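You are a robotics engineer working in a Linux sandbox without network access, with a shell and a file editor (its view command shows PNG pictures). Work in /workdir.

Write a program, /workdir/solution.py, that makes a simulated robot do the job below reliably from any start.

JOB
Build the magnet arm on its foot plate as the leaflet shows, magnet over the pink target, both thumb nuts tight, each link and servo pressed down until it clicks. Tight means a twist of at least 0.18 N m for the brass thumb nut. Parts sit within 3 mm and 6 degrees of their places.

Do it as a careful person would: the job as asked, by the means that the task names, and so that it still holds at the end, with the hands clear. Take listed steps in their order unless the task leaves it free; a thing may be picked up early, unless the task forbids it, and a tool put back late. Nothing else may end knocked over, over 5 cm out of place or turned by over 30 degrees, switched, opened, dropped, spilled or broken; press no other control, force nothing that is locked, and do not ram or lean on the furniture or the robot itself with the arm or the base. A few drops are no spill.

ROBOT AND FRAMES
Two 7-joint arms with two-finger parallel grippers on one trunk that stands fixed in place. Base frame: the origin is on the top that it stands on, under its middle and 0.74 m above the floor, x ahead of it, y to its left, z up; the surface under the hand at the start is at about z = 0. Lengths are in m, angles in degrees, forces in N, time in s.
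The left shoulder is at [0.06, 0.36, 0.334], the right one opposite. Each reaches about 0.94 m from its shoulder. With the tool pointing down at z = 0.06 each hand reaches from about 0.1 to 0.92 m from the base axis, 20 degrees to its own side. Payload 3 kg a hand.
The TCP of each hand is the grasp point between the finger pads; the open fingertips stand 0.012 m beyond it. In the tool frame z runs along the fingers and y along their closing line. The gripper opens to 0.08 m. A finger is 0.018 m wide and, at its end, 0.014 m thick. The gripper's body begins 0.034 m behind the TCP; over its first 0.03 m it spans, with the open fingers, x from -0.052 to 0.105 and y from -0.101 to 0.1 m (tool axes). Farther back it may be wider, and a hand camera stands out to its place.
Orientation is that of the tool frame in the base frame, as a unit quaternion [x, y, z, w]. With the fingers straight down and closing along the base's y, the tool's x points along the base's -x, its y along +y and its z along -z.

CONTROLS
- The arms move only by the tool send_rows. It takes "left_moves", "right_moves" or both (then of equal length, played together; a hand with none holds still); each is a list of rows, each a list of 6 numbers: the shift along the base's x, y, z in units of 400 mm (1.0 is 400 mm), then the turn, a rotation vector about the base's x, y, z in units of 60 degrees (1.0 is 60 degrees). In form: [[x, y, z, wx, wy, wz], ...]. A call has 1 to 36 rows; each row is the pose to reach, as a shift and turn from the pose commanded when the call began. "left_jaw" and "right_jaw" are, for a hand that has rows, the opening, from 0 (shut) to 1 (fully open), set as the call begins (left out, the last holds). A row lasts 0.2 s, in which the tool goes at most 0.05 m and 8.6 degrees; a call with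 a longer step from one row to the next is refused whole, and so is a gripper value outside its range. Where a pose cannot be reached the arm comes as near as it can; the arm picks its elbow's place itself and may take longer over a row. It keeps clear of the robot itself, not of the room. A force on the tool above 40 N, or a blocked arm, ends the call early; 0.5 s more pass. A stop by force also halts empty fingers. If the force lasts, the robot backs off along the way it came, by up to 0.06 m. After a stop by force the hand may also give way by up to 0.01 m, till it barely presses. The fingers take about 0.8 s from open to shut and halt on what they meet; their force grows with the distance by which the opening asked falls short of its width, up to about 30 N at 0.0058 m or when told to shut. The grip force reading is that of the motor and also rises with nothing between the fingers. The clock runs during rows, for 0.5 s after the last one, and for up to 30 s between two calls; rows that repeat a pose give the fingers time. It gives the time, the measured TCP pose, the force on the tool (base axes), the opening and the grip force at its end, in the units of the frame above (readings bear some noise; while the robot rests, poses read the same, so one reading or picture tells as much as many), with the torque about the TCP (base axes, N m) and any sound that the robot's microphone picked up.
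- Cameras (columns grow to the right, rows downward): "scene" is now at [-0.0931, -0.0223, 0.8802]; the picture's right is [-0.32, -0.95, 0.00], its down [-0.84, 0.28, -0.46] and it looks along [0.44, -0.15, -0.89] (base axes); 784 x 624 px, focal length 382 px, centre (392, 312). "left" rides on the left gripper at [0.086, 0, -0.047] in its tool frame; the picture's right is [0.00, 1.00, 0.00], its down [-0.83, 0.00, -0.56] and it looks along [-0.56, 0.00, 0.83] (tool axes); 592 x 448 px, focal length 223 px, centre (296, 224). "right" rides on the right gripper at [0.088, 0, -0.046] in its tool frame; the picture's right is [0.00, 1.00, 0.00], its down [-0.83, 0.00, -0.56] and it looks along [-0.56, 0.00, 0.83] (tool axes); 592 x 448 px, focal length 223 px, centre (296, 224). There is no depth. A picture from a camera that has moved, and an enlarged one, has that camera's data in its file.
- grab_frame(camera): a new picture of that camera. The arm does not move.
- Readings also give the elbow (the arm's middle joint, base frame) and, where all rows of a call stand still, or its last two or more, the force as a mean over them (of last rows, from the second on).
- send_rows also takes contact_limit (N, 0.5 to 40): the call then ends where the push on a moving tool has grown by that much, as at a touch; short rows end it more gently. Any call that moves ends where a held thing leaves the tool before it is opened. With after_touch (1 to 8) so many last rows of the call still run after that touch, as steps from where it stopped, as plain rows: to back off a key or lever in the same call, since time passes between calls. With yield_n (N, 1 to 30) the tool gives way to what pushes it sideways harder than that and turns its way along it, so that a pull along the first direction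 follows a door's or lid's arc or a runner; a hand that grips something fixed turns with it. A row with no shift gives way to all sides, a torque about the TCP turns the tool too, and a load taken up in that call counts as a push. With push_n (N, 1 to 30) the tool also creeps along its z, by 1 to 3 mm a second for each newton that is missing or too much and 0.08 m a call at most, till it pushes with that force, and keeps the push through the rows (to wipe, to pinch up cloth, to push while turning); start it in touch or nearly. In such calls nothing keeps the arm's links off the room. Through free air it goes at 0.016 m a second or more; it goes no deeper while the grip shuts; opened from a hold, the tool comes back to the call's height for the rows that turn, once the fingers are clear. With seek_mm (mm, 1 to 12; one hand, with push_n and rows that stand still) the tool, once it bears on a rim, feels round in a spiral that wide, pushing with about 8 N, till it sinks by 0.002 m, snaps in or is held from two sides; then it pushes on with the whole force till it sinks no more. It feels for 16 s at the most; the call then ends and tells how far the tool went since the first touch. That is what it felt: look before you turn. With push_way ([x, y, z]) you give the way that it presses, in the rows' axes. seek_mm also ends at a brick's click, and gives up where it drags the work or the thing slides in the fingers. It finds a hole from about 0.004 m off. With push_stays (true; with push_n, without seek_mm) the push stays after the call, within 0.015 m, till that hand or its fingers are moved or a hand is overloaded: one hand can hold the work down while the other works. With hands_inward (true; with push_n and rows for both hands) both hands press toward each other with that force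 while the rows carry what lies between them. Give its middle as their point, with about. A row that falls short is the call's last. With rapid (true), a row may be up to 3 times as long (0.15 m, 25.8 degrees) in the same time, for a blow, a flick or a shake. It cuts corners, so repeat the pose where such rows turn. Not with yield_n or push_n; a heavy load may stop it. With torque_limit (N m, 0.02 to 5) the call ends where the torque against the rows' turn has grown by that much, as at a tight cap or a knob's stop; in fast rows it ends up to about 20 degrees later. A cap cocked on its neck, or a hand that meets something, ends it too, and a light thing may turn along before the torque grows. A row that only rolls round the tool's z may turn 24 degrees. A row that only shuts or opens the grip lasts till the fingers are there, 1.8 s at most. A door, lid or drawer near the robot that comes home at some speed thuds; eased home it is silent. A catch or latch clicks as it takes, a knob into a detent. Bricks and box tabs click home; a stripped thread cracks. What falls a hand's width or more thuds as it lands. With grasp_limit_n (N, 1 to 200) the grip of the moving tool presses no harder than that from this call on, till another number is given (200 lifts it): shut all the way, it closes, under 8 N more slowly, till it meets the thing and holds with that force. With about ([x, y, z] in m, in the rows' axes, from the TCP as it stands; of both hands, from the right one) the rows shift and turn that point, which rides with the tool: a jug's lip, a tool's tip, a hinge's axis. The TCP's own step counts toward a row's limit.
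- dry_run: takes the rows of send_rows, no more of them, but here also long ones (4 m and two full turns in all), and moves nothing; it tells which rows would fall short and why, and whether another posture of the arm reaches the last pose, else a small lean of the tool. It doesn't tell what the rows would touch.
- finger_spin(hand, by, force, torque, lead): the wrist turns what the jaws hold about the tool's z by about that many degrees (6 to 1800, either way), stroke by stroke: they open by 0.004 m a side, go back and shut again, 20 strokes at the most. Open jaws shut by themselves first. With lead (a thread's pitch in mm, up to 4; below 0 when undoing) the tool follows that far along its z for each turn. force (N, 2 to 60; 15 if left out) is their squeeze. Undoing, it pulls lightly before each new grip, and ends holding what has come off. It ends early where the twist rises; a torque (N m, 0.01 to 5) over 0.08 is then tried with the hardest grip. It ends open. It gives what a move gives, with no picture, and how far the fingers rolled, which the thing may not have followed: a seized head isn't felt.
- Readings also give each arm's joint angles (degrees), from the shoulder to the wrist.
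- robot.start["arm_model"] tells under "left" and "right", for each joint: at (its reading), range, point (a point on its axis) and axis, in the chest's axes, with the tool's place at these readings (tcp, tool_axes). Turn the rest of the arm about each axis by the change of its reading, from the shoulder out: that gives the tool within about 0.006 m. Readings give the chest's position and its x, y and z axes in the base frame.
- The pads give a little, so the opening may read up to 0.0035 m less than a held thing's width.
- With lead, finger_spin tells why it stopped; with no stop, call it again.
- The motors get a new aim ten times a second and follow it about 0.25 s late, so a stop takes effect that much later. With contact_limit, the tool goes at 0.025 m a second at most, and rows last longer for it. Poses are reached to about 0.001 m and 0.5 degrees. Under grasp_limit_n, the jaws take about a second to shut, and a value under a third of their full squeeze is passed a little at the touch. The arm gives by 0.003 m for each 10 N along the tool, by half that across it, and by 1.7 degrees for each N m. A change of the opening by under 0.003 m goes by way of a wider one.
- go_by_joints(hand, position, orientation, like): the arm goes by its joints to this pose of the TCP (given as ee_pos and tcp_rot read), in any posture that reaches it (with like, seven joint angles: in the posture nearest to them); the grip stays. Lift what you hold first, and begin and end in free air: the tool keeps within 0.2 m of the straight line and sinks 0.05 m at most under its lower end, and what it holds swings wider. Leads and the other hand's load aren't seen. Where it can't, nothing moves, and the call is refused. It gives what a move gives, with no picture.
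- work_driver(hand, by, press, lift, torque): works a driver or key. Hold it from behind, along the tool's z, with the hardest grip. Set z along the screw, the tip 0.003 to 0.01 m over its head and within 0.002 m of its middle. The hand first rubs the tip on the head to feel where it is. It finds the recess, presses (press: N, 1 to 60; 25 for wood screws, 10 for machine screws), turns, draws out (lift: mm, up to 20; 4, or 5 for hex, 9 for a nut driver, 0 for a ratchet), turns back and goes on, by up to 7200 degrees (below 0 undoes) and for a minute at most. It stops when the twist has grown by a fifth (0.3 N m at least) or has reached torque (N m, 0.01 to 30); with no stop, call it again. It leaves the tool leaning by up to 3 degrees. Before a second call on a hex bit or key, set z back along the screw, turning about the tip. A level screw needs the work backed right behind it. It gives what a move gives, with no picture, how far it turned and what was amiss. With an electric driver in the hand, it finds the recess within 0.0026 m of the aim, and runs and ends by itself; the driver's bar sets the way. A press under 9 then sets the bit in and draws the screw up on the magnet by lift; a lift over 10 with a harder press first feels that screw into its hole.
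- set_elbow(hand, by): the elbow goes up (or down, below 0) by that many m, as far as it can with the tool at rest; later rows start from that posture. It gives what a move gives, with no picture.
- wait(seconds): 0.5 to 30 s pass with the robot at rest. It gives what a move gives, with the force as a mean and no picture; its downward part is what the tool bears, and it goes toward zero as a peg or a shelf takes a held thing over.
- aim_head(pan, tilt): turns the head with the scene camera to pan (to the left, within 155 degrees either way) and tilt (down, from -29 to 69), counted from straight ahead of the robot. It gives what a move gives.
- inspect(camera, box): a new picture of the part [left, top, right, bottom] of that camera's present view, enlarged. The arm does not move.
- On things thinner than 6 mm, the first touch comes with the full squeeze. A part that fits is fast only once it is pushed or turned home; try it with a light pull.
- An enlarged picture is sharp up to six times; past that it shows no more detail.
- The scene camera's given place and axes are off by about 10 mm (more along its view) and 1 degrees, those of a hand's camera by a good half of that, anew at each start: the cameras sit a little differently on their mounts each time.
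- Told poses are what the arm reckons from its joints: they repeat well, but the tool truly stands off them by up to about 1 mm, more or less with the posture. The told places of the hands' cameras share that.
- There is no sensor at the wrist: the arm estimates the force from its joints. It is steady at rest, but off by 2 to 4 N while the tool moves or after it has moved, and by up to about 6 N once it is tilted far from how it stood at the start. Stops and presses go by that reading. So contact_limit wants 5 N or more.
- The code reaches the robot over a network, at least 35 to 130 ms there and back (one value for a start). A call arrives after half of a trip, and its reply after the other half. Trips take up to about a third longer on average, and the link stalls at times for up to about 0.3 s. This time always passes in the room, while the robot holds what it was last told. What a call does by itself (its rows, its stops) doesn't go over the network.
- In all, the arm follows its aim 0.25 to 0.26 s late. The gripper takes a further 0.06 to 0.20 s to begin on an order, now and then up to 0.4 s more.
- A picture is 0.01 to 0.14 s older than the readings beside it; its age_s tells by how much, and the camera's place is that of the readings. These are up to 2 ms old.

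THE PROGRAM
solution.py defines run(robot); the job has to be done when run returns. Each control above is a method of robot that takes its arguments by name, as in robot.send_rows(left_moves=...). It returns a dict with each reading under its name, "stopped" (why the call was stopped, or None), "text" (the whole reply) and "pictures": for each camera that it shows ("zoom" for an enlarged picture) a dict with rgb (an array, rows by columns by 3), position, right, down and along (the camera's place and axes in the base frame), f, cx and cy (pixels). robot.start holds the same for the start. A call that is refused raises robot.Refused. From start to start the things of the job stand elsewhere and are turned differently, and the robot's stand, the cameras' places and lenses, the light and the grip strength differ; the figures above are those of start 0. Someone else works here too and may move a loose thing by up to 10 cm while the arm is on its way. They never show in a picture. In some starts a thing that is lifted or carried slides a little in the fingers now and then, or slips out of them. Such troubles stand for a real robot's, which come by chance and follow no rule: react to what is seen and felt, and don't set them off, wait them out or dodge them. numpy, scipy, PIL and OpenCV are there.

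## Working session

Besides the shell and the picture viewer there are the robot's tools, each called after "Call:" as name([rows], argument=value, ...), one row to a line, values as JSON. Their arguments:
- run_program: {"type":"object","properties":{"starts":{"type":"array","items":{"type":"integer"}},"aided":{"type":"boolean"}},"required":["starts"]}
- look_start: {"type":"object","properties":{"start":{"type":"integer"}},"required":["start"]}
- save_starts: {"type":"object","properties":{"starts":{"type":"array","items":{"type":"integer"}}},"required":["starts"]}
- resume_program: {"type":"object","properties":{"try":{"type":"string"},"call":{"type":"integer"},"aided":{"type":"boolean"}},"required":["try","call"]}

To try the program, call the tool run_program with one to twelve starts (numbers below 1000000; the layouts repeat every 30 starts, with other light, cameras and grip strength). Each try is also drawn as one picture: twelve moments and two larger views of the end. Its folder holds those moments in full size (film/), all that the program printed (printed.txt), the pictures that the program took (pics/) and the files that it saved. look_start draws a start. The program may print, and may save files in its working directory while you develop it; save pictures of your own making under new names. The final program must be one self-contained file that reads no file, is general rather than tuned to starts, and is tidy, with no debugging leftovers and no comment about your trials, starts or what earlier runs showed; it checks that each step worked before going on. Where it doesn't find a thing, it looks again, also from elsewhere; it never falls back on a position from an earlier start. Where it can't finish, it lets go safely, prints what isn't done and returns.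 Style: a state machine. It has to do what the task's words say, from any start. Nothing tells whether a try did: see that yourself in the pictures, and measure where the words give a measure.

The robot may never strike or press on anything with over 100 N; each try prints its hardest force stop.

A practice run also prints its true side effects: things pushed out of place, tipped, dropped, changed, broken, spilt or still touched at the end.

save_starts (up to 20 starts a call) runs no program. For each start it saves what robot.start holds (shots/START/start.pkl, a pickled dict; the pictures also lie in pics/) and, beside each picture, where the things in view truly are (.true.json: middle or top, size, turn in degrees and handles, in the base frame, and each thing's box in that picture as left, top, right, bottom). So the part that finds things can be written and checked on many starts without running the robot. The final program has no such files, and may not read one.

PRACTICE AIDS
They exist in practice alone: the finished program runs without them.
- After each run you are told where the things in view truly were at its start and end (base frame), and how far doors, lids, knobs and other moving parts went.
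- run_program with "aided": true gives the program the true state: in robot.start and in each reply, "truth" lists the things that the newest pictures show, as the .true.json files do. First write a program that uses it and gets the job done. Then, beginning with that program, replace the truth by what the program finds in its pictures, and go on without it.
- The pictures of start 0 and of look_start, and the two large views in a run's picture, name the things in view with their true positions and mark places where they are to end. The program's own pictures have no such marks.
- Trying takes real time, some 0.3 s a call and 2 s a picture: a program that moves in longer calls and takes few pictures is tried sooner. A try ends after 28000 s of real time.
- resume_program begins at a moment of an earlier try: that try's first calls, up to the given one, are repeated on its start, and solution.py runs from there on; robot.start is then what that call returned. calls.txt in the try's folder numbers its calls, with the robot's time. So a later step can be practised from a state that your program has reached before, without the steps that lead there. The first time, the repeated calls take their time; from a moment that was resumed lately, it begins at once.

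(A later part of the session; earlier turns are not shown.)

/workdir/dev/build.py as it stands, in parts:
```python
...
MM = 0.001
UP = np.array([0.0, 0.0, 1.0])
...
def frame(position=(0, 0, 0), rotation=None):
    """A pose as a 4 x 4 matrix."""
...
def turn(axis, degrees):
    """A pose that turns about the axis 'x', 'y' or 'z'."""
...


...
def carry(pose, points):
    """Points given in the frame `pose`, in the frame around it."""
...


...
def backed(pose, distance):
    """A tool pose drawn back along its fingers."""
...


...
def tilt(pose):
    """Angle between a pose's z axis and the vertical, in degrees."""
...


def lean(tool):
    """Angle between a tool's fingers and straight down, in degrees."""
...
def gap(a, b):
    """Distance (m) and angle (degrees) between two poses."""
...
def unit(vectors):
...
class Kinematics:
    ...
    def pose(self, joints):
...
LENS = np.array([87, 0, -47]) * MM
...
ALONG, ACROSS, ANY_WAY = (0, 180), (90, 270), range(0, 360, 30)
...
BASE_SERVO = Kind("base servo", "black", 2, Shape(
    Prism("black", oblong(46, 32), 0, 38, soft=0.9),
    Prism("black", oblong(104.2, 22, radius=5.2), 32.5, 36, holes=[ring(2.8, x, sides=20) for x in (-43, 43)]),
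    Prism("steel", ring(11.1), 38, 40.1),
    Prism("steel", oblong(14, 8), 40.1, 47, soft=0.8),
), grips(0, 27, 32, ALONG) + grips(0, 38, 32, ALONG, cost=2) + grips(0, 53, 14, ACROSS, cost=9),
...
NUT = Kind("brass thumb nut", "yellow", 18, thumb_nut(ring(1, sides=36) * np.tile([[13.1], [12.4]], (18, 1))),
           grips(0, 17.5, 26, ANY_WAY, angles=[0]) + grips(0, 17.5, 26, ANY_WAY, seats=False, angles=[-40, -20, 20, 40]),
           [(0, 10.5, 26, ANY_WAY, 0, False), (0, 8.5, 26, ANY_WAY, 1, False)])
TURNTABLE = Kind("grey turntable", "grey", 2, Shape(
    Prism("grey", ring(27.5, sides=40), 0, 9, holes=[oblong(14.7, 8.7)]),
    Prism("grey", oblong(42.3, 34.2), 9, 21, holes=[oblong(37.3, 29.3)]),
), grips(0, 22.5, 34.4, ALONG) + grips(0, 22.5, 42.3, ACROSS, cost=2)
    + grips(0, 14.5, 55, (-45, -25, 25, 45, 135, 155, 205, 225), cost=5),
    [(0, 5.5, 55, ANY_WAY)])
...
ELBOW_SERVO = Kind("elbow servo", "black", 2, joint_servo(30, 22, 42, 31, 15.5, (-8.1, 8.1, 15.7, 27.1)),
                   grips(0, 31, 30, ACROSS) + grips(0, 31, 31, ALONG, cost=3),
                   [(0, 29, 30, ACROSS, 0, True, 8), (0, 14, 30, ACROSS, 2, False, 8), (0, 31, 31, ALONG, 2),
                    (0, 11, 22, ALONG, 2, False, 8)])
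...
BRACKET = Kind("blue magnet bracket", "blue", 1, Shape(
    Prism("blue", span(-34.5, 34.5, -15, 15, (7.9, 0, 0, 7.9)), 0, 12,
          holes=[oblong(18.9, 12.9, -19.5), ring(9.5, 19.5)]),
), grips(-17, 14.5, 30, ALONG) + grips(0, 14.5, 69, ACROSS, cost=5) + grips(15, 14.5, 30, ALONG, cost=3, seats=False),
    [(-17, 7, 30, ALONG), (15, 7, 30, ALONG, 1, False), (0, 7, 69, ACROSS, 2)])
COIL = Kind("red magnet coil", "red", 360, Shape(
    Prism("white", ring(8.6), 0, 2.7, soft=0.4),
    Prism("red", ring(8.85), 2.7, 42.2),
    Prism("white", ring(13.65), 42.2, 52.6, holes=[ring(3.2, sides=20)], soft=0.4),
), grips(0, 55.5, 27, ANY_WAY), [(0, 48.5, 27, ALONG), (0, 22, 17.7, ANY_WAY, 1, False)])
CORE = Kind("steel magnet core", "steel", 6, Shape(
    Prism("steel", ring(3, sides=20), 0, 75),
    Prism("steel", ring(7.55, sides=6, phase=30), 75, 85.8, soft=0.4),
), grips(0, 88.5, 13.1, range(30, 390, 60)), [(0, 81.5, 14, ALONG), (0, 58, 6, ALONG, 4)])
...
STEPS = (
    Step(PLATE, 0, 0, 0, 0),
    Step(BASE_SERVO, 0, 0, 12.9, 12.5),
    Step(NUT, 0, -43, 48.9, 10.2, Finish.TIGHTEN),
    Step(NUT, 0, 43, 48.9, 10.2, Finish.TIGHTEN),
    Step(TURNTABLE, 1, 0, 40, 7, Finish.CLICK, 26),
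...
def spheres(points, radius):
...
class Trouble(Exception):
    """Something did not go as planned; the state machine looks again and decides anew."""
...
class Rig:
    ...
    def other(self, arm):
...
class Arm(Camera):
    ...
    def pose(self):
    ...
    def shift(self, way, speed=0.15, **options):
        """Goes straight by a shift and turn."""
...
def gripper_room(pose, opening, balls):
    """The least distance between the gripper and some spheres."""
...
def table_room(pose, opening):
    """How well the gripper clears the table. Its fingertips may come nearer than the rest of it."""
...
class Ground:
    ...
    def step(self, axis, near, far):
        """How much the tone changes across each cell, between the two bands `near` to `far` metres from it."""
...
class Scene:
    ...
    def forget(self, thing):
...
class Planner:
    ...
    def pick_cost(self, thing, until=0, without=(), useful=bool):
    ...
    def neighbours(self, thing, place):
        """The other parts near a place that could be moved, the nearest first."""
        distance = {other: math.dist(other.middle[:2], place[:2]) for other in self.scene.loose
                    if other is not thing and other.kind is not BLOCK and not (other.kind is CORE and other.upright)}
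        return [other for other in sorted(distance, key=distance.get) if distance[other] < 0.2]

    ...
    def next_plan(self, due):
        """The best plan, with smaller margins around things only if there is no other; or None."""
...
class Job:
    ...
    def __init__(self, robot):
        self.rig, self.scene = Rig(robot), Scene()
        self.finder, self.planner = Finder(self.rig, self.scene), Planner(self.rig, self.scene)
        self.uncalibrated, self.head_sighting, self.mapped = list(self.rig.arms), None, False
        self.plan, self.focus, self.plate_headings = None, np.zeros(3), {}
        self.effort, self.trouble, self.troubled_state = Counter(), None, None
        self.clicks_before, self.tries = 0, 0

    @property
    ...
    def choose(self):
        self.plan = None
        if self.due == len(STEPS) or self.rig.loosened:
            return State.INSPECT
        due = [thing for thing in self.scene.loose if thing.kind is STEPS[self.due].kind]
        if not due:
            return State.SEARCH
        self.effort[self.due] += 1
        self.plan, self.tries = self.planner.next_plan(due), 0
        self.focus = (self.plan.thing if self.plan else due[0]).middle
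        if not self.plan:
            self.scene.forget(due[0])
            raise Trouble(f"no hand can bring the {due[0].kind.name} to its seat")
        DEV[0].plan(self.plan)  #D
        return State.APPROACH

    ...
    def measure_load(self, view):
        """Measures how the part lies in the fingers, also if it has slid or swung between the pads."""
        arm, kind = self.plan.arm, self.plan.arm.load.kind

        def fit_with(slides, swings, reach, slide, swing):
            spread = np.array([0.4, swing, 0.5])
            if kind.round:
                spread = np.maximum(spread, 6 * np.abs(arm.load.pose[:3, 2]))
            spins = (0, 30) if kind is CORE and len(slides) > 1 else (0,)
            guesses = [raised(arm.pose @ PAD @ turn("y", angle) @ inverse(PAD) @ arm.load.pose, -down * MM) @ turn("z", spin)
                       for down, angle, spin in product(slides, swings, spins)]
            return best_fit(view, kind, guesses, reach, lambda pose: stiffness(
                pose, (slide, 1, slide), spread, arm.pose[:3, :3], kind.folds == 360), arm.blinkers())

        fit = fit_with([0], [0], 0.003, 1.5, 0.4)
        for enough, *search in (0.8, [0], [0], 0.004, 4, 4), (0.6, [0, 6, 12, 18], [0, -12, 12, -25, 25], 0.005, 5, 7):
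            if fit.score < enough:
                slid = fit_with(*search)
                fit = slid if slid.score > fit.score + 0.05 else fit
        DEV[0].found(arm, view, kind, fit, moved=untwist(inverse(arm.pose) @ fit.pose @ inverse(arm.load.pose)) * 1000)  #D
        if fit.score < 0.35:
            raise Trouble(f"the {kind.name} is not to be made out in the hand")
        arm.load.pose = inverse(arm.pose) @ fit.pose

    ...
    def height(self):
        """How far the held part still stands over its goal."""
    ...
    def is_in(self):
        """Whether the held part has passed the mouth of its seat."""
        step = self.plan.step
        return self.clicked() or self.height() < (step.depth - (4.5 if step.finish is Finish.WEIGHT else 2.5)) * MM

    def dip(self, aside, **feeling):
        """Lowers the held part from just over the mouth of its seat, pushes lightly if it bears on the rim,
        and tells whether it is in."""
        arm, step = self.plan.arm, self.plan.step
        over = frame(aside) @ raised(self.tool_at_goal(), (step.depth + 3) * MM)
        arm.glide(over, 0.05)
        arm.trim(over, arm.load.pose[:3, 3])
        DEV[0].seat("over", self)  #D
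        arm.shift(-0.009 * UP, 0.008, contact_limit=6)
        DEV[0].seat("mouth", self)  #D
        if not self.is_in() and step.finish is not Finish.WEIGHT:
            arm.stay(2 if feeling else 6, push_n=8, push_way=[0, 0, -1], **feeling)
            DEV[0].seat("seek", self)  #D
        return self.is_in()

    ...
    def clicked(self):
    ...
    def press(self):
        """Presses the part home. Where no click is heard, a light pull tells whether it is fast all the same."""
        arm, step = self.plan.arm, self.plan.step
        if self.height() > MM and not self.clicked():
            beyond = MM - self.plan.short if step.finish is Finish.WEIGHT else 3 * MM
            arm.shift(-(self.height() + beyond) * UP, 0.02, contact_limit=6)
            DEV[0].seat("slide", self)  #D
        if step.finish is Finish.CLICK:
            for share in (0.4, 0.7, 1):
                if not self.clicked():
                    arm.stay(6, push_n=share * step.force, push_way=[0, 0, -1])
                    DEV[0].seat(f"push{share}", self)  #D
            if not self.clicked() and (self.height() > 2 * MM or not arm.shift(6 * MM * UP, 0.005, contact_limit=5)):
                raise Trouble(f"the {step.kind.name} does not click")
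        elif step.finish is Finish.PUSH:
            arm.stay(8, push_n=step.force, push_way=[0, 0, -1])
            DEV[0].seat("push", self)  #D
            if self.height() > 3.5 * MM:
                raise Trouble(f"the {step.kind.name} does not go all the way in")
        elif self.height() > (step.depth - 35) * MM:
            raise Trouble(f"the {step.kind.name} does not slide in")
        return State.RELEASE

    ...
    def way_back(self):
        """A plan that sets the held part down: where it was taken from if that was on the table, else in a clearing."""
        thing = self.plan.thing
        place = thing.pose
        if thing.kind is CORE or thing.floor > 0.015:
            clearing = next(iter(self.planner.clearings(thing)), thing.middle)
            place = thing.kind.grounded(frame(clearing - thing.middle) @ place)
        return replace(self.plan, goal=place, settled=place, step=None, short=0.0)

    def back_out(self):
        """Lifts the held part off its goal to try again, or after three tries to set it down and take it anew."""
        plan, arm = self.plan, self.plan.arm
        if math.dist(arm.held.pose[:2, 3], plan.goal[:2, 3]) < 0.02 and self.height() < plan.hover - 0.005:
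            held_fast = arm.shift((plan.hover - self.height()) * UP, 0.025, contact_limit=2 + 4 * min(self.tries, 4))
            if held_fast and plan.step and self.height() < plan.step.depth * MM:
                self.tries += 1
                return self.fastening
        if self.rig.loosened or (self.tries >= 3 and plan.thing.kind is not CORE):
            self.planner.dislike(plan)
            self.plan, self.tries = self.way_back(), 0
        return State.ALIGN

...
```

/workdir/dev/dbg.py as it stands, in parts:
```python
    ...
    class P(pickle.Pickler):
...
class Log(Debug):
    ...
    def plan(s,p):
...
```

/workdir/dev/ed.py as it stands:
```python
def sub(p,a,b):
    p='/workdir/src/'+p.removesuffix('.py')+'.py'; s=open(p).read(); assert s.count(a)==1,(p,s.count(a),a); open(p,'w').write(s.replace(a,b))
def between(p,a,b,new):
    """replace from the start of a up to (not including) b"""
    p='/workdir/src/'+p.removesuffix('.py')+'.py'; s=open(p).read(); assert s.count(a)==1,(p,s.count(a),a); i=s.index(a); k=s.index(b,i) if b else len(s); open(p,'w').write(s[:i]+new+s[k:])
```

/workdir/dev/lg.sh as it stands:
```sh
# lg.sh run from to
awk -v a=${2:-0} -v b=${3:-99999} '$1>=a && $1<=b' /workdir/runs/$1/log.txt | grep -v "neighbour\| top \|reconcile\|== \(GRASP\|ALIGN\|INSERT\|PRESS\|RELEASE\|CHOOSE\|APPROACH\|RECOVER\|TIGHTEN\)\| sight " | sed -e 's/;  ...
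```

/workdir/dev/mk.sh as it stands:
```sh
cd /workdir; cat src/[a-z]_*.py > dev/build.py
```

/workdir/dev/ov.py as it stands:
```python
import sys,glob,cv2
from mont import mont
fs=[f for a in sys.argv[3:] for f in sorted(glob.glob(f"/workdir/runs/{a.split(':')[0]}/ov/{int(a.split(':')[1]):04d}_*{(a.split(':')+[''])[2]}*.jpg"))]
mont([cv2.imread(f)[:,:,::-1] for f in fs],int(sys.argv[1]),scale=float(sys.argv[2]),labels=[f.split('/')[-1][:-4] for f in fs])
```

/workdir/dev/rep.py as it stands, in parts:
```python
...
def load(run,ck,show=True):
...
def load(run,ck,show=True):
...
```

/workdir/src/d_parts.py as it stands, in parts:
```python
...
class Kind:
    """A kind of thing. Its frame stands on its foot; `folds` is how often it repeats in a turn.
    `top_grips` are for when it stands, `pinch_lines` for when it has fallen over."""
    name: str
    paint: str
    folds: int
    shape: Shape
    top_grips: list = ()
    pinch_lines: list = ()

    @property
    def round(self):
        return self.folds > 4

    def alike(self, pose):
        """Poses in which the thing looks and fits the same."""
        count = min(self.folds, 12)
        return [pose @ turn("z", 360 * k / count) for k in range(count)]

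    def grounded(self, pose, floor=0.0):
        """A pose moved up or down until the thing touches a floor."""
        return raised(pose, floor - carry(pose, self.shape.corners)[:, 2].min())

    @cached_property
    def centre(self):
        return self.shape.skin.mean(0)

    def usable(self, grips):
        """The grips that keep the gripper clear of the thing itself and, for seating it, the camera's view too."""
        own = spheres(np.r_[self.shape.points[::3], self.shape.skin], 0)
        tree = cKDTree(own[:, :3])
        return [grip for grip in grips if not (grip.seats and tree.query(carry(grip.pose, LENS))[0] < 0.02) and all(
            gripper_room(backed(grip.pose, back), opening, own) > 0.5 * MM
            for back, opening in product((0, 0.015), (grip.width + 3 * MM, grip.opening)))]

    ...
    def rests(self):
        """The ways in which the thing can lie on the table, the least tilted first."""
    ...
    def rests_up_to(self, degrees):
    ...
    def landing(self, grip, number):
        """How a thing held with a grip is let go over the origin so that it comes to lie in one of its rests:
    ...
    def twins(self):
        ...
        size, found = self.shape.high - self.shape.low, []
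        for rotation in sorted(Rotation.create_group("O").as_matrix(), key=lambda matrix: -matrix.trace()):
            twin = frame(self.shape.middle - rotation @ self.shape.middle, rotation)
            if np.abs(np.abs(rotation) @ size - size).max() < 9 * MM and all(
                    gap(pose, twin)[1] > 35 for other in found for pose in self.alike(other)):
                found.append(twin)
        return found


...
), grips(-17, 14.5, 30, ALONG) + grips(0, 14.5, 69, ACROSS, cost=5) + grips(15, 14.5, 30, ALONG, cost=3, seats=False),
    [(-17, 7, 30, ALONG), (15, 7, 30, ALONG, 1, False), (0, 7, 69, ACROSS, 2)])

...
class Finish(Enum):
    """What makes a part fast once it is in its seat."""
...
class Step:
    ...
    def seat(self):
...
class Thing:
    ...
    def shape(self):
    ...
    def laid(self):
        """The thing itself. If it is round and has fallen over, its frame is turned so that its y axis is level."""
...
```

```bash
cd /workdir/dev; sh lg.sh 036_start163 600 740 170 | grep -v "==\|down off\|shut off\|fit .* yellow" | head -75
```

```text
601 933s fit right blue bracket 0.77 n665 x4.4 tilt 0.4 err [-0.13,-0.1,0.653] yaw -0.3 truetilt 180
604 936s fit right blue bracket 0.79 n653 x5.5 tilt 0.2 err [0.226,0.374,0.479] yaw -0.3 truetilt 180
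609 943s send_rows {} row 2 (right hand): the held thing left the tool; the commanded pose is now the measured one
609 943s TROUBLE the blue bracket slipped out of the right hand
614 947s PLAN blue bracket right grip 0 lean 0>0 tilt 0>0>0 cost 7.0 short 0.0 caution 1.0 from [0.402,-0.208] to [0.354,-0.037,0.23]
618 954s fit right blue bracket 0.77 n665 x4.4 tilt 0.2 err [0.487,0.622,0.559] yaw -0.0 truetilt 180
621 957s fit right blue bracket 0.80 n648 x5.5 tilt 0.2 err [0.341,0.87,0.662] yaw -0.1 truetilt 180
628 966s fit right blue bracket 0.78 n514 x4.9 tilt 0.1 err [-0.322,0.347,0.478] yaw -0.0 truetilt 180 moved [-0.5,0.2,-0.9,1.,1.1,1.4]
632 970s fit right blue bracket 0.81 n513 x6.0 tilt 0.2 err [0.326,0.277,0.283] yaw 0.1 truetilt 180 moved [-0.1,-0.2,0.1,0.4,-1.8,-0.3]
633 971s over off [-0.1,0.1,14.9] rot [-0.001,-0.04,0.251] F [0.,1.,-0.1] T [-0.07,0.06,0.15] w 29.6
634 972s mouth off [-0.,-0.,5.6] rot [-0.001,-0.04,0.251] F [0.9,0.7,0.5] T [-0.2,0.14,0.32] w 29.6
635 974s send_rows {contact_limit: 6} row 3 (right hand): TOUCH
635 974s slide off [0.288,0.194,0.14] rot [-0.001,-0.04,0.251] F [1.1,0.2,0.9] T [0.04,0.12,-0.05] w 29.6
636 976s push0.4 off [0.287,-0.167,-0.307] rot [-0.001,0.123,0.251] F [-0.5,-1.4,4.2] T [0.09,0.03,0.2] w 29.6
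637 977s push0.7 off [0.307,-0.348,-0.53] rot [0.08,0.203,0.251] F [-0.4,-2.5,8.1] T [-0.18,0.11,-0.02] w 29.6
638 979s push1 off [0.606,-0.409,-0.776] rot [0.081,0.366,0.251] F [0.,-3.6,12.6] T [-0.2,0.25,-0.02] w 29.6
639 981s TROUBLE the blue bracket does not click
642 985s fit right blue bracket 0.77 n514 x4.8 tilt 0.1 err [-0.046,0.36,0.692] yaw -0.2 truetilt 180 moved [0.1,0.3,0.,0.7,0.1,-3.9]
646 989s fit right blue bracket 0.79 n538 x6.0 tilt 2.2 err [0.608,0.037,0.948] yaw 0.2 truetilt 178 moved [0.5,-0.1,0.5,-1.9,-35.5,4.8]
651 993s over off [-0.2,-0.4,14.3] rot [-0.15,0.123,-0.073] F [1.2,1.3,-0.4] T [-0.03,0.14,-0.15] w 29.6
652 995s mouth off [-0.1,-0.,5.5] rot [-0.15,0.123,-0.073] F [1.,1.1,-0.2] T [-0.06,-0.01,0.11] w 29.6
653 996s send_rows {contact_limit: 6} row 3 (right hand): TOUCH
653 996s slide off [0.435,-0.225,-0.217] rot [-0.069,0.204,-0.071] F [0.2,0.9,1.4] T [-0.13,-0.1,0.05] w 29.6
654 998s push0.4 off [0.535,-0.325,-0.417] rot [-0.069,0.204,-0.071] F [0.6,-0.7,4.8] T [-0.19,0.09,0.18] w 29.6
655 1000s push0.7 off [0.135,-0.425,-0.517] rot [-0.069,0.204,-0.071] F [1.2,-2.4,7.1] T [-0.07,0.16,0.25] w 29.6
656 1002s push1 off [0.435,-0.625,-0.717] rot [-0.069,0.204,-0.071] F [0.,-3.6,11.2] T [-0.13,0.1,0.17] w 29.6
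657 1003s TROUBLE the blue bracket does not click
660 1008s fit right blue bracket 0.77 n541 x5.7 tilt 0.3 err [-0.406,-0.143,0.833] yaw 0.2 truetilt 180 moved [-0.1,0.4,-0.2,-1.2,-1.9,-0.3]
664 1012s fit right blue bracket 0.79 n536 x5.9 tilt 0.2 err [-0.361,0.92,0.837] yaw -0.4 truetilt 180 moved [-0.5,-0.5,0.2,-0.2,-1.4,-0.2]
669 1016s over off [-0.5,-0.1,14.2] rot [-0.394,-0.009,-0.255] F [1.6,0.7,-1.3] T [-0.12,0.22,0.11] w 29.6
670 1018s mouth off [0.2,0.5,5.8] rot [-0.394,-0.009,-0.255] F [1.3,1.1,-0.1] T [-0.15,0.17,0.18] w 29.6
671 1019s slide off [-0.401,0.321,-0.935] rot [-0.151,0.233,-0.25] F [0.8,-1.1,4.8] T [0.07,0.13,0.21] w 29.6
672 1020s push0.4 off [-0.481,0.341,-0.958] rot [-0.069,0.314,-0.248] F [0.9,-0.9,4.6] T [0.06,0.13,0.15] w 29.6
673 1022s push0.7 off [0.498,0.361,-0.981] rot [-0.15,0.395,-0.25] F [-0.3,-2.5,9.3] T [-0.01,0.12,-0.05] w 29.6
674 1024s push1 off [0.4,0.2,-1.1] rot [-0.069,0.314,-0.248] F [-0.8,-3.4,12.2] T [-0.07,0.09,0.] w 29.6
675 1026s TROUBLE the blue bracket does not click
679 1032s fit right blue bracket 0.78 n540 x5.6 tilt 0.3 err [0.5,1.,0.2] yaw -0.1 truetilt 180 moved [0.1,0.2,-0.1,1.6,0.3,0.2]
682 1036s send_rows {contact_limit: 6} row 4 (right hand): TOUCH
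682 1036s set off [-0.324,-0.153,0.088] 0.1deg F [0.8,0.3,1.3] T [-0.07,0.07,0.16] w 29.6
685 1039s fit right blue bracket 0.78 n655 x4.9 tilt 0.2 err [0.217,0.52,0.556] yaw 0.1 truetilt 180
685 1039s PLAN blue bracket left grip 3 lean 15>15 tilt 0>0>0 cost 7.8 short 0.0 caution 1.0 from [0.401,-0.207] to [0.354,-0.037,0.23]
694 1054s fit left blue bracket 0.79 n667 x4.6 tilt 0.6 err [-2.1,0.5,0.4] yaw -0.1 truetilt 180
697 1058s fit left blue bracket 0.83 n655 x5.5 tilt 0.6 err [-1.8,0.3,-0.2] yaw -0.1 truetilt 180
704 1067s fit left blue bracket 0.76 n558 x4.6 tilt 0.3 err [-1.9,-0.5,-0.2] yaw -0.1 truetilt 179 moved [-1.4,-1.4,0.3,3.6,0.5,5.8]
708 1071s fit left blue bracket 0.77 n528 x5.7 tilt 0.4 err [-1.7,-0.1,-0.3] yaw -0.1 truetilt 180 moved [-0.3,0.2,0.1,1.2,-1.2,1.8]
711 1073s over off [0.1,-0.2,14.6] rot [-0.038,0.078,-0.153] F [-1.8,-1.,-0.9] T [0.15,-0.3,0.1] w 29.3
712 1075s send_rows {contact_limit: 6} row 6 (left hand): TOUCH
712 1075s mouth off [0.3,-1.1,8.9] rot [0.123,0.079,-0.175] F [-1.1,-0.1,-0.3] T [0.01,-0.24,0.07] w 29.3
713 1076s slide off [0.6,-1.4,-0.9] rot [0.134,-0.093,-0.095] F [-3.3,-2.2,4.] T [0.,-0.4,0.05] w 29.3
714 1078s push0.4 off [0.5,-1.4,-0.8] rot [0.134,-0.093,-0.095] F [-2.7,-3.5,4.6] T [0.12,-0.31,0.08] w 29.3
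715 1080s push0.7 off [0.7,-1.7,-1.1] rot [0.134,-0.093,-0.095] F [-2.6,-2.5,7.4] T [0.12,-0.29,0.] w 29.3
716 1082s push1 off [0.8,-1.8,-1.2] rot [0.134,-0.093,-0.095] F [-3.1,-3.3,10.9] T [0.23,-0.29,0.09] w 29.3
717 1084s TROUBLE the blue bracket does not click
721 1091s fit left blue bracket 0.75 n529 x3.9 tilt 0.2 err [-1.,-0.3,-0.3] yaw -0.1 truetilt 179 moved [0.4,0.,-0.4,-0.2,-0.5,-1.8]
725 1095s fit left blue bracket 0.76 n529 x5.7 tilt 0.4 err [-2.1,-0.4,-0.2] yaw 0.3 truetilt 179 moved [0.1,-0.1,0.,1.,-0.,2.2]
730 1099s over off [0.3,-0.4,15.6] rot [0.138,-0.113,0.087] F [-1.6,-1.1,-0.1] T [0.21,-0.29,0.05] w 29.3
731 1101s send_rows {contact_limit: 6} row 6 (left hand): TOUCH
731 1101s mouth off [0.4,-0.7,9.3] rot [0.138,-0.113,0.087] F [-0.7,-0.5,-1.7] T [0.16,0.01,0.08] w 29.3
732 1102s slide off [0.1,-1.,-0.1] rot [0.208,-0.364,-0.005] F [-1.3,-3.8,2.7] T [0.2,-0.14,0.13] w 29.3
733 1104s push0.4 off [0.4,-1.5,-0.4] rot [0.208,-0.364,-0.005] F [-0.6,-2.3,5.] T [0.24,-0.01,0.07] w 29.3
734 1106s push0.7 off [0.4,-1.5,-0.7] rot [0.208,-0.364,-0.005] F [-1.3,-2.1,9.4] T [0.25,0.05,0.04] w 29.3
735 1107s push1 off [0.3,-1.7,-0.8] rot [0.138,-0.273,0.086] F [-0.8,-2.7,11.5] T [0.35,0.11,0.03] w 29.3
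736 1109s TROUBLE the blue bracket does not click
```

```bash
cd /workdir/dev; sh lg.sh 036_start169 596 640 190 | grep -v "==" | head -30; grep -n "40 N\|force on the tool" ../runs/036_start150/log.txt | grep -v "as much as was asked" | cut -c1-250
```

```text
597 893s down off [-0.097,-0.191,0.069] 0.5deg F [0.8,-1.1,-1.7] T [-0.02,0.13,-0.13] w 25.3
598 894s shut off [-0.297,-0.191,0.169] 0.5deg F [-0.9,-0.1,0.4] T [-0.11,-0.13,-0.04] w 13.4 0.014
604 905s fit left steel core 0.65 n346 x4.5 tilt 87.8 err [1.1,1.,-0.2] yaw 13.4 truetilt 88 moved [-0.7,1.6,0.2,-5.3,9.5,4.4]
607 909s send_rows {contact_limit: 6} row 4 (left hand): TOUCH
607 909s set off [0.14,-0.367,0.237] 0.3deg F [1.,0.5,-1.3] T [-0.3,0.06,-0.24] w 13.4
610 912s fit left steel core 0.46 n394 x4.0 tilt 86.9 err [-0.039,0.888,0.067] yaw -2.7 truetilt 87
610 912s PLAN steel core left grip p18 lean -27>60 tilt 87>0>0 cost 22.0 short 0.016 caution 1.0 from [0.279,0.266] to [0.354,-0.107,0.178]
615 922s fit left steel core 0.59 n345 x5.9 tilt 86.6 err [1.5,0.3,1.2] yaw 3.0 truetilt 87
618 925s fit left steel core 0.62 n317 x8.4 tilt 86.9 err [0.607,0.965,0.791] yaw -3.0 truetilt 87
620 928s down off [0.737,-0.375,-0.105] 0.2deg F [1.8,-1.8,-0.2] T [0.1,0.16,-0.19] w 24.4
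621 930s shut off [0.537,-0.175,-0.205] 0.2deg F [1.8,-1.,-0.5] T [0.08,0.11,-0.14] w 13.4 0.014
626 940s fit left steel core 0.82 n44 x7.5 tilt 6.0 err [1.8,-1.9,-4.2] yaw 0.3 truetilt 1 moved [-3.5,3.6,3.9,180.7,-88.5,-45.9]
626 940s fit left red coil 0.74 n141 x4.8 tilt 1.0 err [0.1,0.5,1.1] yaw 14.0 moved [0.7,0.7,1.5,14.8,-9.,0.1]
630 943s fit left steel core 0.69 n93 x10.3 tilt 2.6 err [-1.,-0.8,-3.6] yaw 0.6 truetilt 4 moved [0.2,-0.2,-0.5,9.1,59.2,9.5]
635 949s over off [-0.1,1.3,76.6] rot [-0.468,-0.053,0.021] F [0.8,-0.5,-3.5] T [0.,0.38,-0.24] w 13.0
636 951s mouth off [1.5,-0.8,70.2] rot [-0.331,0.069,-0.04] F [0.5,-2.1,1.8] T [-0.08,0.17,-0.27] w 13.0
637 952s send_rows {contact_limit: 6} row 2 (left hand): TOUCH heard: pop, thud
637 952s slide off [1.7,-0.3,68.6] rot [-0.486,0.044,-0.002] F [2.,-1.1,-2.5] T [0.16,0.22,-0.31] w 13.0
637 952s TROUBLE the steel core does not slide in
638 953s TROUBLE the left hand cannot reach the goal with this grip
638 953s TROUBLE the left hand cannot reach the goal with this grip
638 953s TROUBLE the left hand cannot reach the goal with this grip
638 953s TROUBLE the left hand cannot reach the goal with this grip
638 953s TROUBLE the left hand cannot reach the goal with this grip
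638 953s TROUBLE the left hand cannot reach the goal with this grip
58:85 158s    send_rows {'left_jaw': 0.0} stopped in row 1 (left hand): the force on the tool passed its limit at 40 N (the readings are from after the stop); the commanded pose is now the measured one
```

```bash
cd /workdir/dev; export OMP_NUM_THREADS=1 OPENBLAS_NUM_THREADS=1; python -B ov.py 3 0.75 036_start169:626:steel 036_start169:630 036_start163:604 036_start163:685 036_start164:$(grep "fit.*blue" ../runs/036_start164/log.txt | grep -v "neighbour\| top " | sed -n 2p | cut -d' ' -f1) 036_start163:$(grep "fit.*blue" ../runs/036_start163/log.txt | grep -v "neighbour\| top " | sed -n 2p | cut -d' ' -f1); sh lg.sh 036_start150 76 92 200; cat ../src/g_rig.py | sed -n 60,206p
```

```text
76 149s fit left base servo 0.66 n896 x3.4 tilt 0.1 err [1.6,-0.8,-0.7] yaw -0.1
79 150s fit left base servo 0.62 n878 x4.2 tilt 0.1 err [1.4,-0.9,-0.2] yaw -0.1
81 153s down off [-0.229,-0.219,0.438] 0.3deg F [1.6,-1.2,0.6] T [0.1,0.19,0.01] w 42.9
82 155s shut off [-0.229,-0.119,0.438] 0.2deg F [1.4,-1.,1.3] T [0.12,0.2,0.04] w 31.9 0.032
83 156s DROP lift base servo [0.304,-0.005,0.049]
85 158s send_rows {left_jaw: 0.0} row 1 (left hand): the force on the tool passed its limit at 40 N (the readings are from after the stop); the commanded pose is now the measured one
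85 158s TROUBLE the base servo slipped out of the left hand
88 163s == SEARCH 
90 163s fit left base servo 0.08 n1079 x4.2 tilt 8.3 err [46.6,-163.3,17.1] yaw 57.0 seat 1
90 163s fit left base servo 0.21 n358 x4.9 tilt 99.9 err [45.8,-162.1,52.] yaw -52.7 seat 1
91 163s PLAN base servo right grip 0 lean 0>0 tilt 0>0>0 cost 2.6 short 0.0 caution 1.0 from [0.303,-0.007] to [0.353,-0.17,0.013]
    def look(self, points=None, margin=0.0):
        """A new picture, enlarged on some points if given."""
        if points is None:
            return View(self.rig.call("grab_frame", camera=self.name)["pictures"][self.name], self.correction)
        self.lens.pose = self.told() @ self.correction
        box = [int(round(edge)) for edge in self.lens.box_around(points, margin)]
        return View(self.rig.call("inspect", camera=self.name, box=box)["pictures"]["zoom"], self.correction)


class Head(Camera):
    def aim(self, pan, tilt):
        self.rig.call("aim_head", pan=pan, tilt=tilt)
        self.lens = self.look()


@dataclass
class Load:
    """What a hand holds: its kind, its pose in the tool frame and its width between the pads."""
    kind: Kind
    pose: np.ndarray
    width: float


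class Arm(Camera):
    """One arm with its gripper and camera. `trail` holds the postures that it came by, the latest first."""

    def __init__(self, rig, hand, chest):
        super().__init__(rig, hand)
        self.kinematics = Kinematics(rig.readings["arm_model"][hand], chest)
        self.mount = inverse(self.pose) @ self.lens.told
        self.trail = []

    def read(self, name):
        return np.array(self.rig.readings[f"{self.name}_{name}"])

    @property
    def pose(self):
        return frame(self.read("ee_pos"), Rotation.from_quat(self.read("tcp_rot")).as_matrix())

    @property
    def joints(self):
        return self.read("joint angles")

    @property
    def width(self):
        return float(self.read("grip_width"))

    @property
    def parked(self):
        return np.abs(self.joints - PARKED).max() < 12

    @property
    def held(self):
        return Thing(self.load.kind, self.pose @ self.load.pose)

    def told(self):
        return self.pose @ self.mount

    def lens_at(self, tool):
        """The camera as it would stand at a pose of the tool."""
        self.lens.pose = tool @ self.mount @ self.correction
        return self.lens

    def blinkers(self, pose=None):
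        return [Thing(Kind("fingers", "black", 2, Fingers(self.width)), self.pose if pose is None else pose)]

    def move(self, control, **arguments):
        """Runs a control that moves the arm, and tells why it was stopped, if it was."""
        if not self.trail or np.abs(self.joints - self.trail[0]).max() > 3:
            self.trail = [self.joints] + self.trail[:15]
        stopped = self.rig.call(control, **arguments)["stopped"] or ""
        if self.load and ("left the tool" in stopped or self.width < self.load.width - 4 * MM):
            kind, self.load = self.load.kind, None
            raise Mishap(f"the {kind.name} slipped out of the {self.name} hand")
        return stopped

    def moves(self, rows):
        """Rows of shifts (m) and rotation vectors (radians) in the base's axes, as the robot takes them."""
        return {f"{self.name}_moves": (np.array(rows) / np.repeat([0.4, math.pi / 3], 3)).tolist()}

    def can_reach(self, pose):
        rows = np.linspace(0, 1, 5)[1:, None] * self.way_to(pose)
        return "fall short" not in self.rig.call("dry_run", **self.moves(rows))["text"]

    def rows(self, rows, jaw=None, **options):
        options.update(self.moves(rows))
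        if jaw is not None:
            options[f"{self.name}_jaw"] = float(np.clip(jaw / 0.08, 0, 1))
        return self.move("send_rows", **options)

    def stay(self, count, **options):
        return self.rows(np.zeros((count, 6)), **options)

    def jaws(self, width):
        self.stay(1, jaw=width)

    def way_to(self, pose):
        here = self.pose
        return np.r_[pose[:3, 3] - here[:3, 3], Rotation.from_matrix(pose[:3, :3] @ here[:3, :3].T).as_rotvec()]

    def shift(self, way, speed=0.15, **options):
        """Goes straight by a shift and turn."""
        way = np.r_[way, 0, 0, 0][:6]
        count = max(1, math.ceil(np.linalg.norm(way[:3]) / (0.2 * speed)), math.ceil(np.linalg.norm(way[3:]) / 0.14))
        pieces = math.ceil(count / 36)
        shares = np.linspace(0, 1 / pieces, math.ceil(count / pieces) + 1)[1:]
        for _ in range(pieces):
            stopped = self.rows(shares[:, None] * way, **options)
            if stopped:
                break
        return stopped

    def glide(self, pose, speed=0.15):
        """Goes straight through free air to a pose."""
        stopped = self.shift(self.way_to(pose), speed)
        distance, angle = gap(self.pose, pose)
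        if stopped or distance > 0.012 or angle > 5:
            raise Trouble(f"the {self.name} hand did not get through: {stopped}")

    def trim(self, pose, point):
        """Nudges the tool until it is turned as at `pose` and a point that rides with it stands over its place."""
        for _ in range(4):
            way = np.r_[(carry(pose, point) - carry(self.pose, point)) * (1, 1, 0), 0, 0, self.way_to(pose)[5]]
            if np.linalg.norm(way[:2]) < 0.3 * MM and abs(way[5]) < 0.005:
                break
            self.shift(0.6 * way)

    def wrist_room(self):
        """How far the wrist can freely roll clockwise and anticlockwise, in degrees."""
        kinematics, wrist = self.kinematics, self.joints[6]
        room = np.array([kinematics.high[6] - wrist, wrist - kinematics.low[6]]) - 45
        return room if kinematics.axis[6] @ kinematics.tool[:3, 2] > 0 else room[::-1]

    def roll(self, degrees, per_row=23.5, sink=0.0, **options):
        """Rolls the tool clockwise about its fingers, after a small step along them."""
        along = self.pose[:3, 2]
        angles = np.radians(np.linspace(0, degrees, 1 + math.ceil(abs(degrees) / per_row)))
        return self.rows([np.r_[sink * along, angle * along] for angle in angles[0 if sink else 1:]], **options)

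    def swing(self, joints, pose):
        """Goes by the joints to a posture."""
        stopped = self.move("go_by_joints", hand=self.name, position=pose[:3, 3].tolist(), like=joints.tolist(),
                            orientation=Rotation.from_matrix(pose[:3, :3]).as_quat().tolist())
        if stopped:
            raise Trouble(f"the {self.name} arm was stopped: {stopped}")
```

View /tmp/m.png

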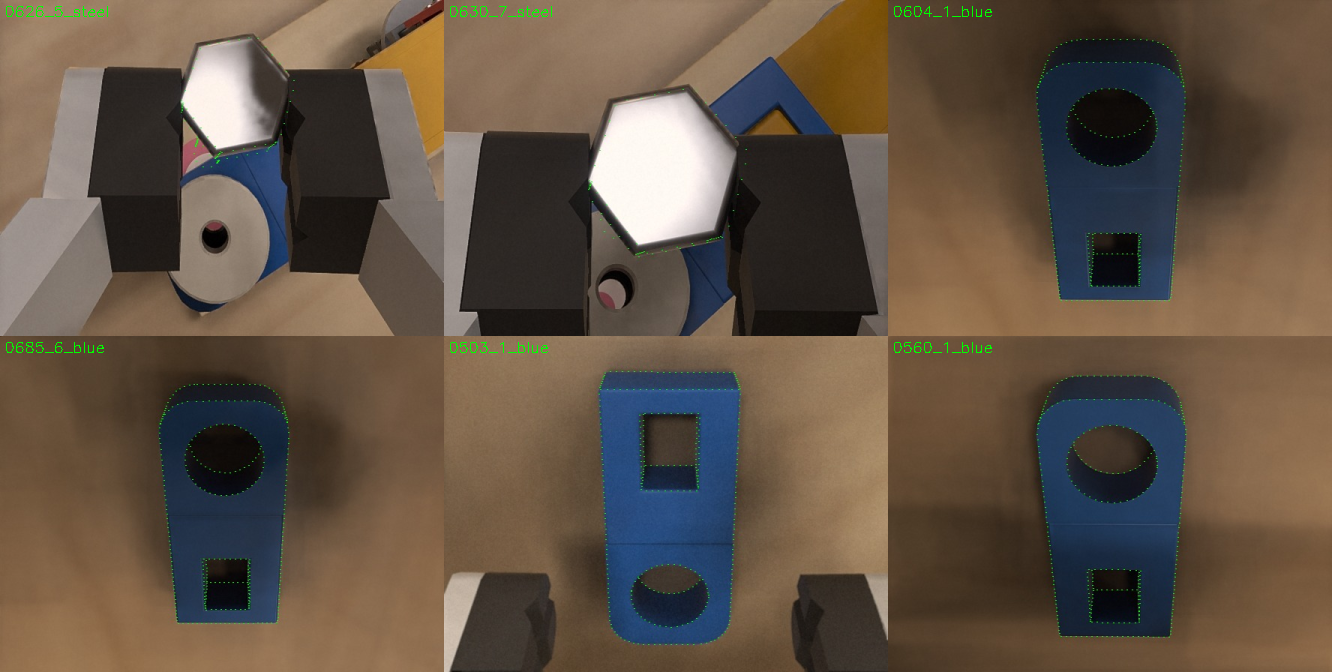

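```bash
cd /workdir/dev; export OMP_NUM_THREADS=1 OPENBLAS_NUM_THREADS=1; cat > /tmp/e.py <<'E'
from ed import *
sub('d_parts','''    `top_grips` are for when it stands, `pinch_lines` for when it has fallen over."""''','''    `top_grips` are for when it stands, `pinch_lines` for when it has fallen over.
    A `reversible` thing looks the same upside down, but snaps only one way up."""''')
sub('d_parts','''    pinch_lines: list = ()

''','''    pinch_lines: list = ()
    reversible: bool = False

''')
sub('d_parts','''    def grounded(self, pose, floor=0.0):''','''    def reversed(self, pose):
        return pose @ frame(self.shape.middle) @ turn("x", 180) @ frame(-self.shape.middle)

    def grounded(self, pose, floor=0.0):''')
between('d_parts','    def usable(self, grips):','    @cached_property\n    def grips','''    def shows_side(self, grip):
        """Whether the hand's camera sees the held thing enough from the side to tell how it is tilted."""
        return not self.round or abs(unit(carry(grip.pose, LENS) - self.shape.middle)[2]) < 0.95

    def usable(self, grips):
        """The grips that keep the gripper clear of the thing itself and, for seating it, the camera's view too."""
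        own = spheres(np.r_[self.shape.points[::3], self.shape.skin], 0)
        tree = cKDTree(own[:, :3])

        def clear(grip):
            strokes = product((0, 0.015), (grip.width + 3 * MM, grip.opening))
            return not (grip.seats and tree.query(carry(grip.pose, LENS))[0] < 0.02) and all(
                gripper_room(backed(grip.pose, back), opening, own) > 0.5 * MM for back, opening in strokes)

        return [replace(grip, seats=grip.seats and self.shows_side(grip)) for grip in filter(clear, grips)]

''')
sub('d_parts','''            if np.abs(np.abs(rotation) @ size - size).max() < 9 * MM and all(
                    gap(pose, twin)[1] > 35 for other in found for pose in self.alike(other)):
''','''            same = [pose for other in found for pose in self.alike(other) + [self.reversed(other)] * self.reversible]
            if np.abs(np.abs(rotation) @ size - size).max() < 9 * MM and all(gap(pose, twin)[1] > 35 for pose in same):
''')
sub('d_parts','(0, 7, 69, ACROSS, 2)])','(0, 7, 69, ACROSS, 2)], reversible=True)')
sub('l_job','''        self.clicks_before, self.tries = 0, 0
''','''        self.clicks_before, self.tries, self.wrong_way_up = 0, 0, False
''')
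sub('l_job','''        self.plan = None
        if self.due == len(STEPS) or''','''        self.plan, self.wrong_way_up = None, False
        if self.due == len(STEPS) or''')
sub('l_job','fit = slid if slid.score > fit.score + 0.05 else fit','fit = slid if slid.score > fit.score + 0.05 and slid.count > 0.6 * fit.count else fit')
sub('l_job','''        return self.clicked() or self.height() < (step.depth - (4.5 if step.finish is Finish.WEIGHT else 2.5)) * MM
''','''        return self.clicked() or self.height() < (step.depth - (8 if step.finish is Finish.WEIGHT else 2.5)) * MM

    def gently(self, speed):
        """A speed for going down into a seat. A leaning hand gives way less, so at the overhang's end it creeps."""
        return 0.004 if self.at_end and lean(self.plan.arm.pose) > 35 else speed
''')
sub('l_job','''        arm.shift(-0.009 * UP, 0.008, contact_limit=6)
''','''        arm.shift(-(13 if step.finish is Finish.WEIGHT else 9) * MM * UP, self.gently(0.008), contact_limit=6)
''')
sub('l_job','arm.shift(-(self.height() + beyond) * UP, 0.02, contact_limit=6)','arm.shift(-(self.height() + beyond) * UP, self.gently(0.02), contact_limit=6)')
sub('l_job','''            if not self.clicked() and (self.height() > 2 * MM or not arm.shift(6 * MM * UP, 0.005, contact_limit=5)):
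                raise Trouble(f"the {step.kind.name} does not click")
''','''            home = self.height() < 2 * MM
            if not (self.clicked() or (home and arm.shift(6 * MM * UP, 0.005, contact_limit=5))):
                self.wrong_way_up = home and step.kind.reversible and step.kind in self.scene.fallen
                raise Trouble(f"the {step.kind.name} does not click")
''')
sub('l_job','''        if thing.kind is CORE or thing.floor > 0.015:
''','''        if thing.in_block or thing.floor > 0.015:
''')
sub('l_job','''        return replace(self.plan, goal=place, settled=place, step=None, short=0.0)
''','''        settled = thing.kind.reversed(place) if self.wrong_way_up else place
        return replace(self.plan, goal=place, settled=settled, step=None, short=0.0)
''')
sub('l_job','''        if self.rig.loosened or (self.tries >= 3 and plan.thing.kind is not CORE):
''','''        if self.rig.loosened or self.wrong_way_up or (self.tries >= 3 and not plan.thing.in_block):
''')
sub('l_job','''        """Lifts the held part off its goal to try again, or after three tries to set it down and take it anew."""''','''        """Lifts the held part off its goal to try again, or to set it down and take it anew if that is of no use."""''')
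sub('d_parts','''    @property
    def upright(self):''','''    @property
    def in_block(self):
        return self.kind is CORE and self.upright

    @property
    def upright(self):''')
sub('k_planner','not (other.kind is CORE and other.upright)}','not other.in_block}')
E
python -B - < /tmp/e.py; cd ..; sh dev/mk.sh; cd dev; cat > _a.py <<'E'
from rep import *
for k in (CORE,COIL,NUT): print(k.name,sum(g.seats for g in k.grips),len(k.grips),sum(g.seats for g in k.pinches),len(k.pinches),sorted({round(math.degrees(math.asin(g.pose[2,0]))) for g in k.pinches if g.seats and lean(g.pose)<78}))
print([round(tilt(t)) for t in BRACKET.twins])
def chain(j,th):
    for _ in range(5):
        t0=time.time(); p=j.planner.next_plan([th])
        if not p: print('  none'); break
        print('  ',p.arm.name,'seat' if p.step else 'tug' if p.grip.loose else 'move',round(tilt(th.pose)),round(tilt(p.goal)),round(tilt(p.settled)),round(lean(th.pose@p.grip.pose)),round(lean(p.goal@p.grip.pose)),round(p.cost),p.goal[:3,3].round(3),round(time.time()-t0,1))
        if p.step: break
        j.scene.forget(th); th=Thing(th.kind,p.settled).laid(); j.scene.loose.append(th)
j=load('036_start163','685_CHOOSE',False); th=[t for t in j.scene.loose if t.kind is BRACKET][0]; th.pose=BRACKET.reversed(th.pose); chain(j,th)
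j=load('036_start169','610_CHOOSE',False); th=[t for t in j.scene.loose if t.kind is CORE][0]; chain(j,th)
j=load('035_start137','590_CHOOSE',False); th=[t for t in j.scene.loose if t.kind is CORE][0]; chain(j,th)
E
python -B _a.py
```

```text
steel magnet core 36 42 168 230 [-75, -60, -45, -30, -15, 0, 15, 30]
red magnet coil 72 84 114 920 [-75, -60, -45, -30, -15, 0, 15, 30]
brass thumb nut 12 60 0 2304 []
[0, 180]
  none
   left seat 87 0 0 27 60 22 [ 0.35 -0.11  0.18] 1.0
   right seat 87 0 0 12 75 16 [ 0.35 -0.11  0.18] 0.6
```

```bash
cd /workdir/dev; export OMP_NUM_THREADS=1 OPENBLAS_NUM_THREADS=1; cat > /tmp/e.py <<'E'
from ed import *
sub('d_parts','key=lambda matrix: -matrix.trace()):','key=lambda turn: (-turn.trace(), -turn[2, 2])):')
sub('d_parts','key=lambda turn: (-turn.trace(), -turn[2, 2])):','key=lambda matrix: -matrix.trace() - matrix[2, 2]):')
E
python -B - < /tmp/e.py; cd ..; sh dev/mk.sh; cd dev; cat > _b.py <<'E'
from rep import *
print([round(tilt(t)) for t in BRACKET.twins],[[round(tilt(t)) for t in k.twins] for k in (BASE_SERVO,ELBOW_SERVO,NUT,COIL,TURNTABLE)])
j=load('036_start163','685_CHOOSE',False); th=[t for t in j.scene.loose if t.kind is BRACKET][0]; th.pose=BRACKET.reversed(th.pose); P=j.planner
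print(th.pose.round(3),th.floor,P.pick_cost(th),BRACKET.rests_up_to(173))
for r in range(6): print(r,BRACKET.rests[r][2,:3].round(1),sum(bool(BRACKET.landing(g,r)) for g in BRACKET.pinches),[(round(lean(th.pose@g.pose)),round(g.width*1000),round(table_room(th.pose@g.pose,g.opening)*1000)) for g in BRACKET.pinches if BRACKET.landing(g,r) and lean(th.pose@g.pose)<62][:14])
E
python -B _b.py
```

```text
[0, 0] [[0, 180], [0, 0, 180, 180], [0, 180], [0, 180], [0, 0, 180, 180]]
[[ 0.04 -1.    0.    0.4 ]
 [-1.   -0.04 -0.   -0.21]
 [ 0.   -0.   -1.    0.01]
 [ 0.    0.    0.    1.  ]] 0.0004382093276659293 9.229935751784593 [0, 1, 2, 3, 4]
0 [0. 0. 1.] 248 []
1 [-0. -1.  0.] 56 [(60, 69, -62), (60, 69, -60), (60, 69, -57), (60, 69, -64), (45, 69, -35), (45, 69, -32), (45, 69, -29), (45, 69, -35), (30, 69, -26), (30, 69, -12), (30, 69, -4), (30, 69, -20), (60, 69, -27), (60, 69, -19)]
2 [-0.  1.  0.] 56 [(60, 69, -27), (60, 69, -19), (60, 69, -33), (60, 69, -12), (60, 69, -63), (60, 69, -61), (60, 69, -57), (60, 69, -64), (45, 69, -35), (45, 69, -33), (45, 69, -30), (45, 69, -35), (30, 69, -26), (30, 69, -12)]
3 [-1.  0.  0.] 76 [(60, 30, -63), (60, 30, -61), (60, 30, -57), (60, 30, -64), (45, 30, -35), (45, 30, -33), (45, 30, -30), (45, 30, -35), (30, 30, -26), (30, 30, -12), (30, 30, -4), (30, 30, -20), (45, 30, -28), (45, 30, -17)]
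4 [ 1. -0.  0.] 74 [(45, 30, -35), (45, 30, -32), (45, 30, -29), (45, 30, -35), (45, 30, -28), (45, 30, -17), (45, 30, -28), (45, 30, -6), (60, 30, -27), (60, 30, -19), (60, 30, -33), (60, 30, -12), (60, 30, -62), (60, 30, -60)]
5 [-0.  0. -1.] 233 [(60, 30, -63), (60, 30, -61), (60, 30, -57), (60, 30, -64), (45, 30, -35), (45, 30, -33), (45, 30, -30), (45, 30, -35), (30, 30, -26), (30, 30, -12), (30, 30, -4), (30, 30, -20), (15, 30, -21), (15, 30, -5)]
```

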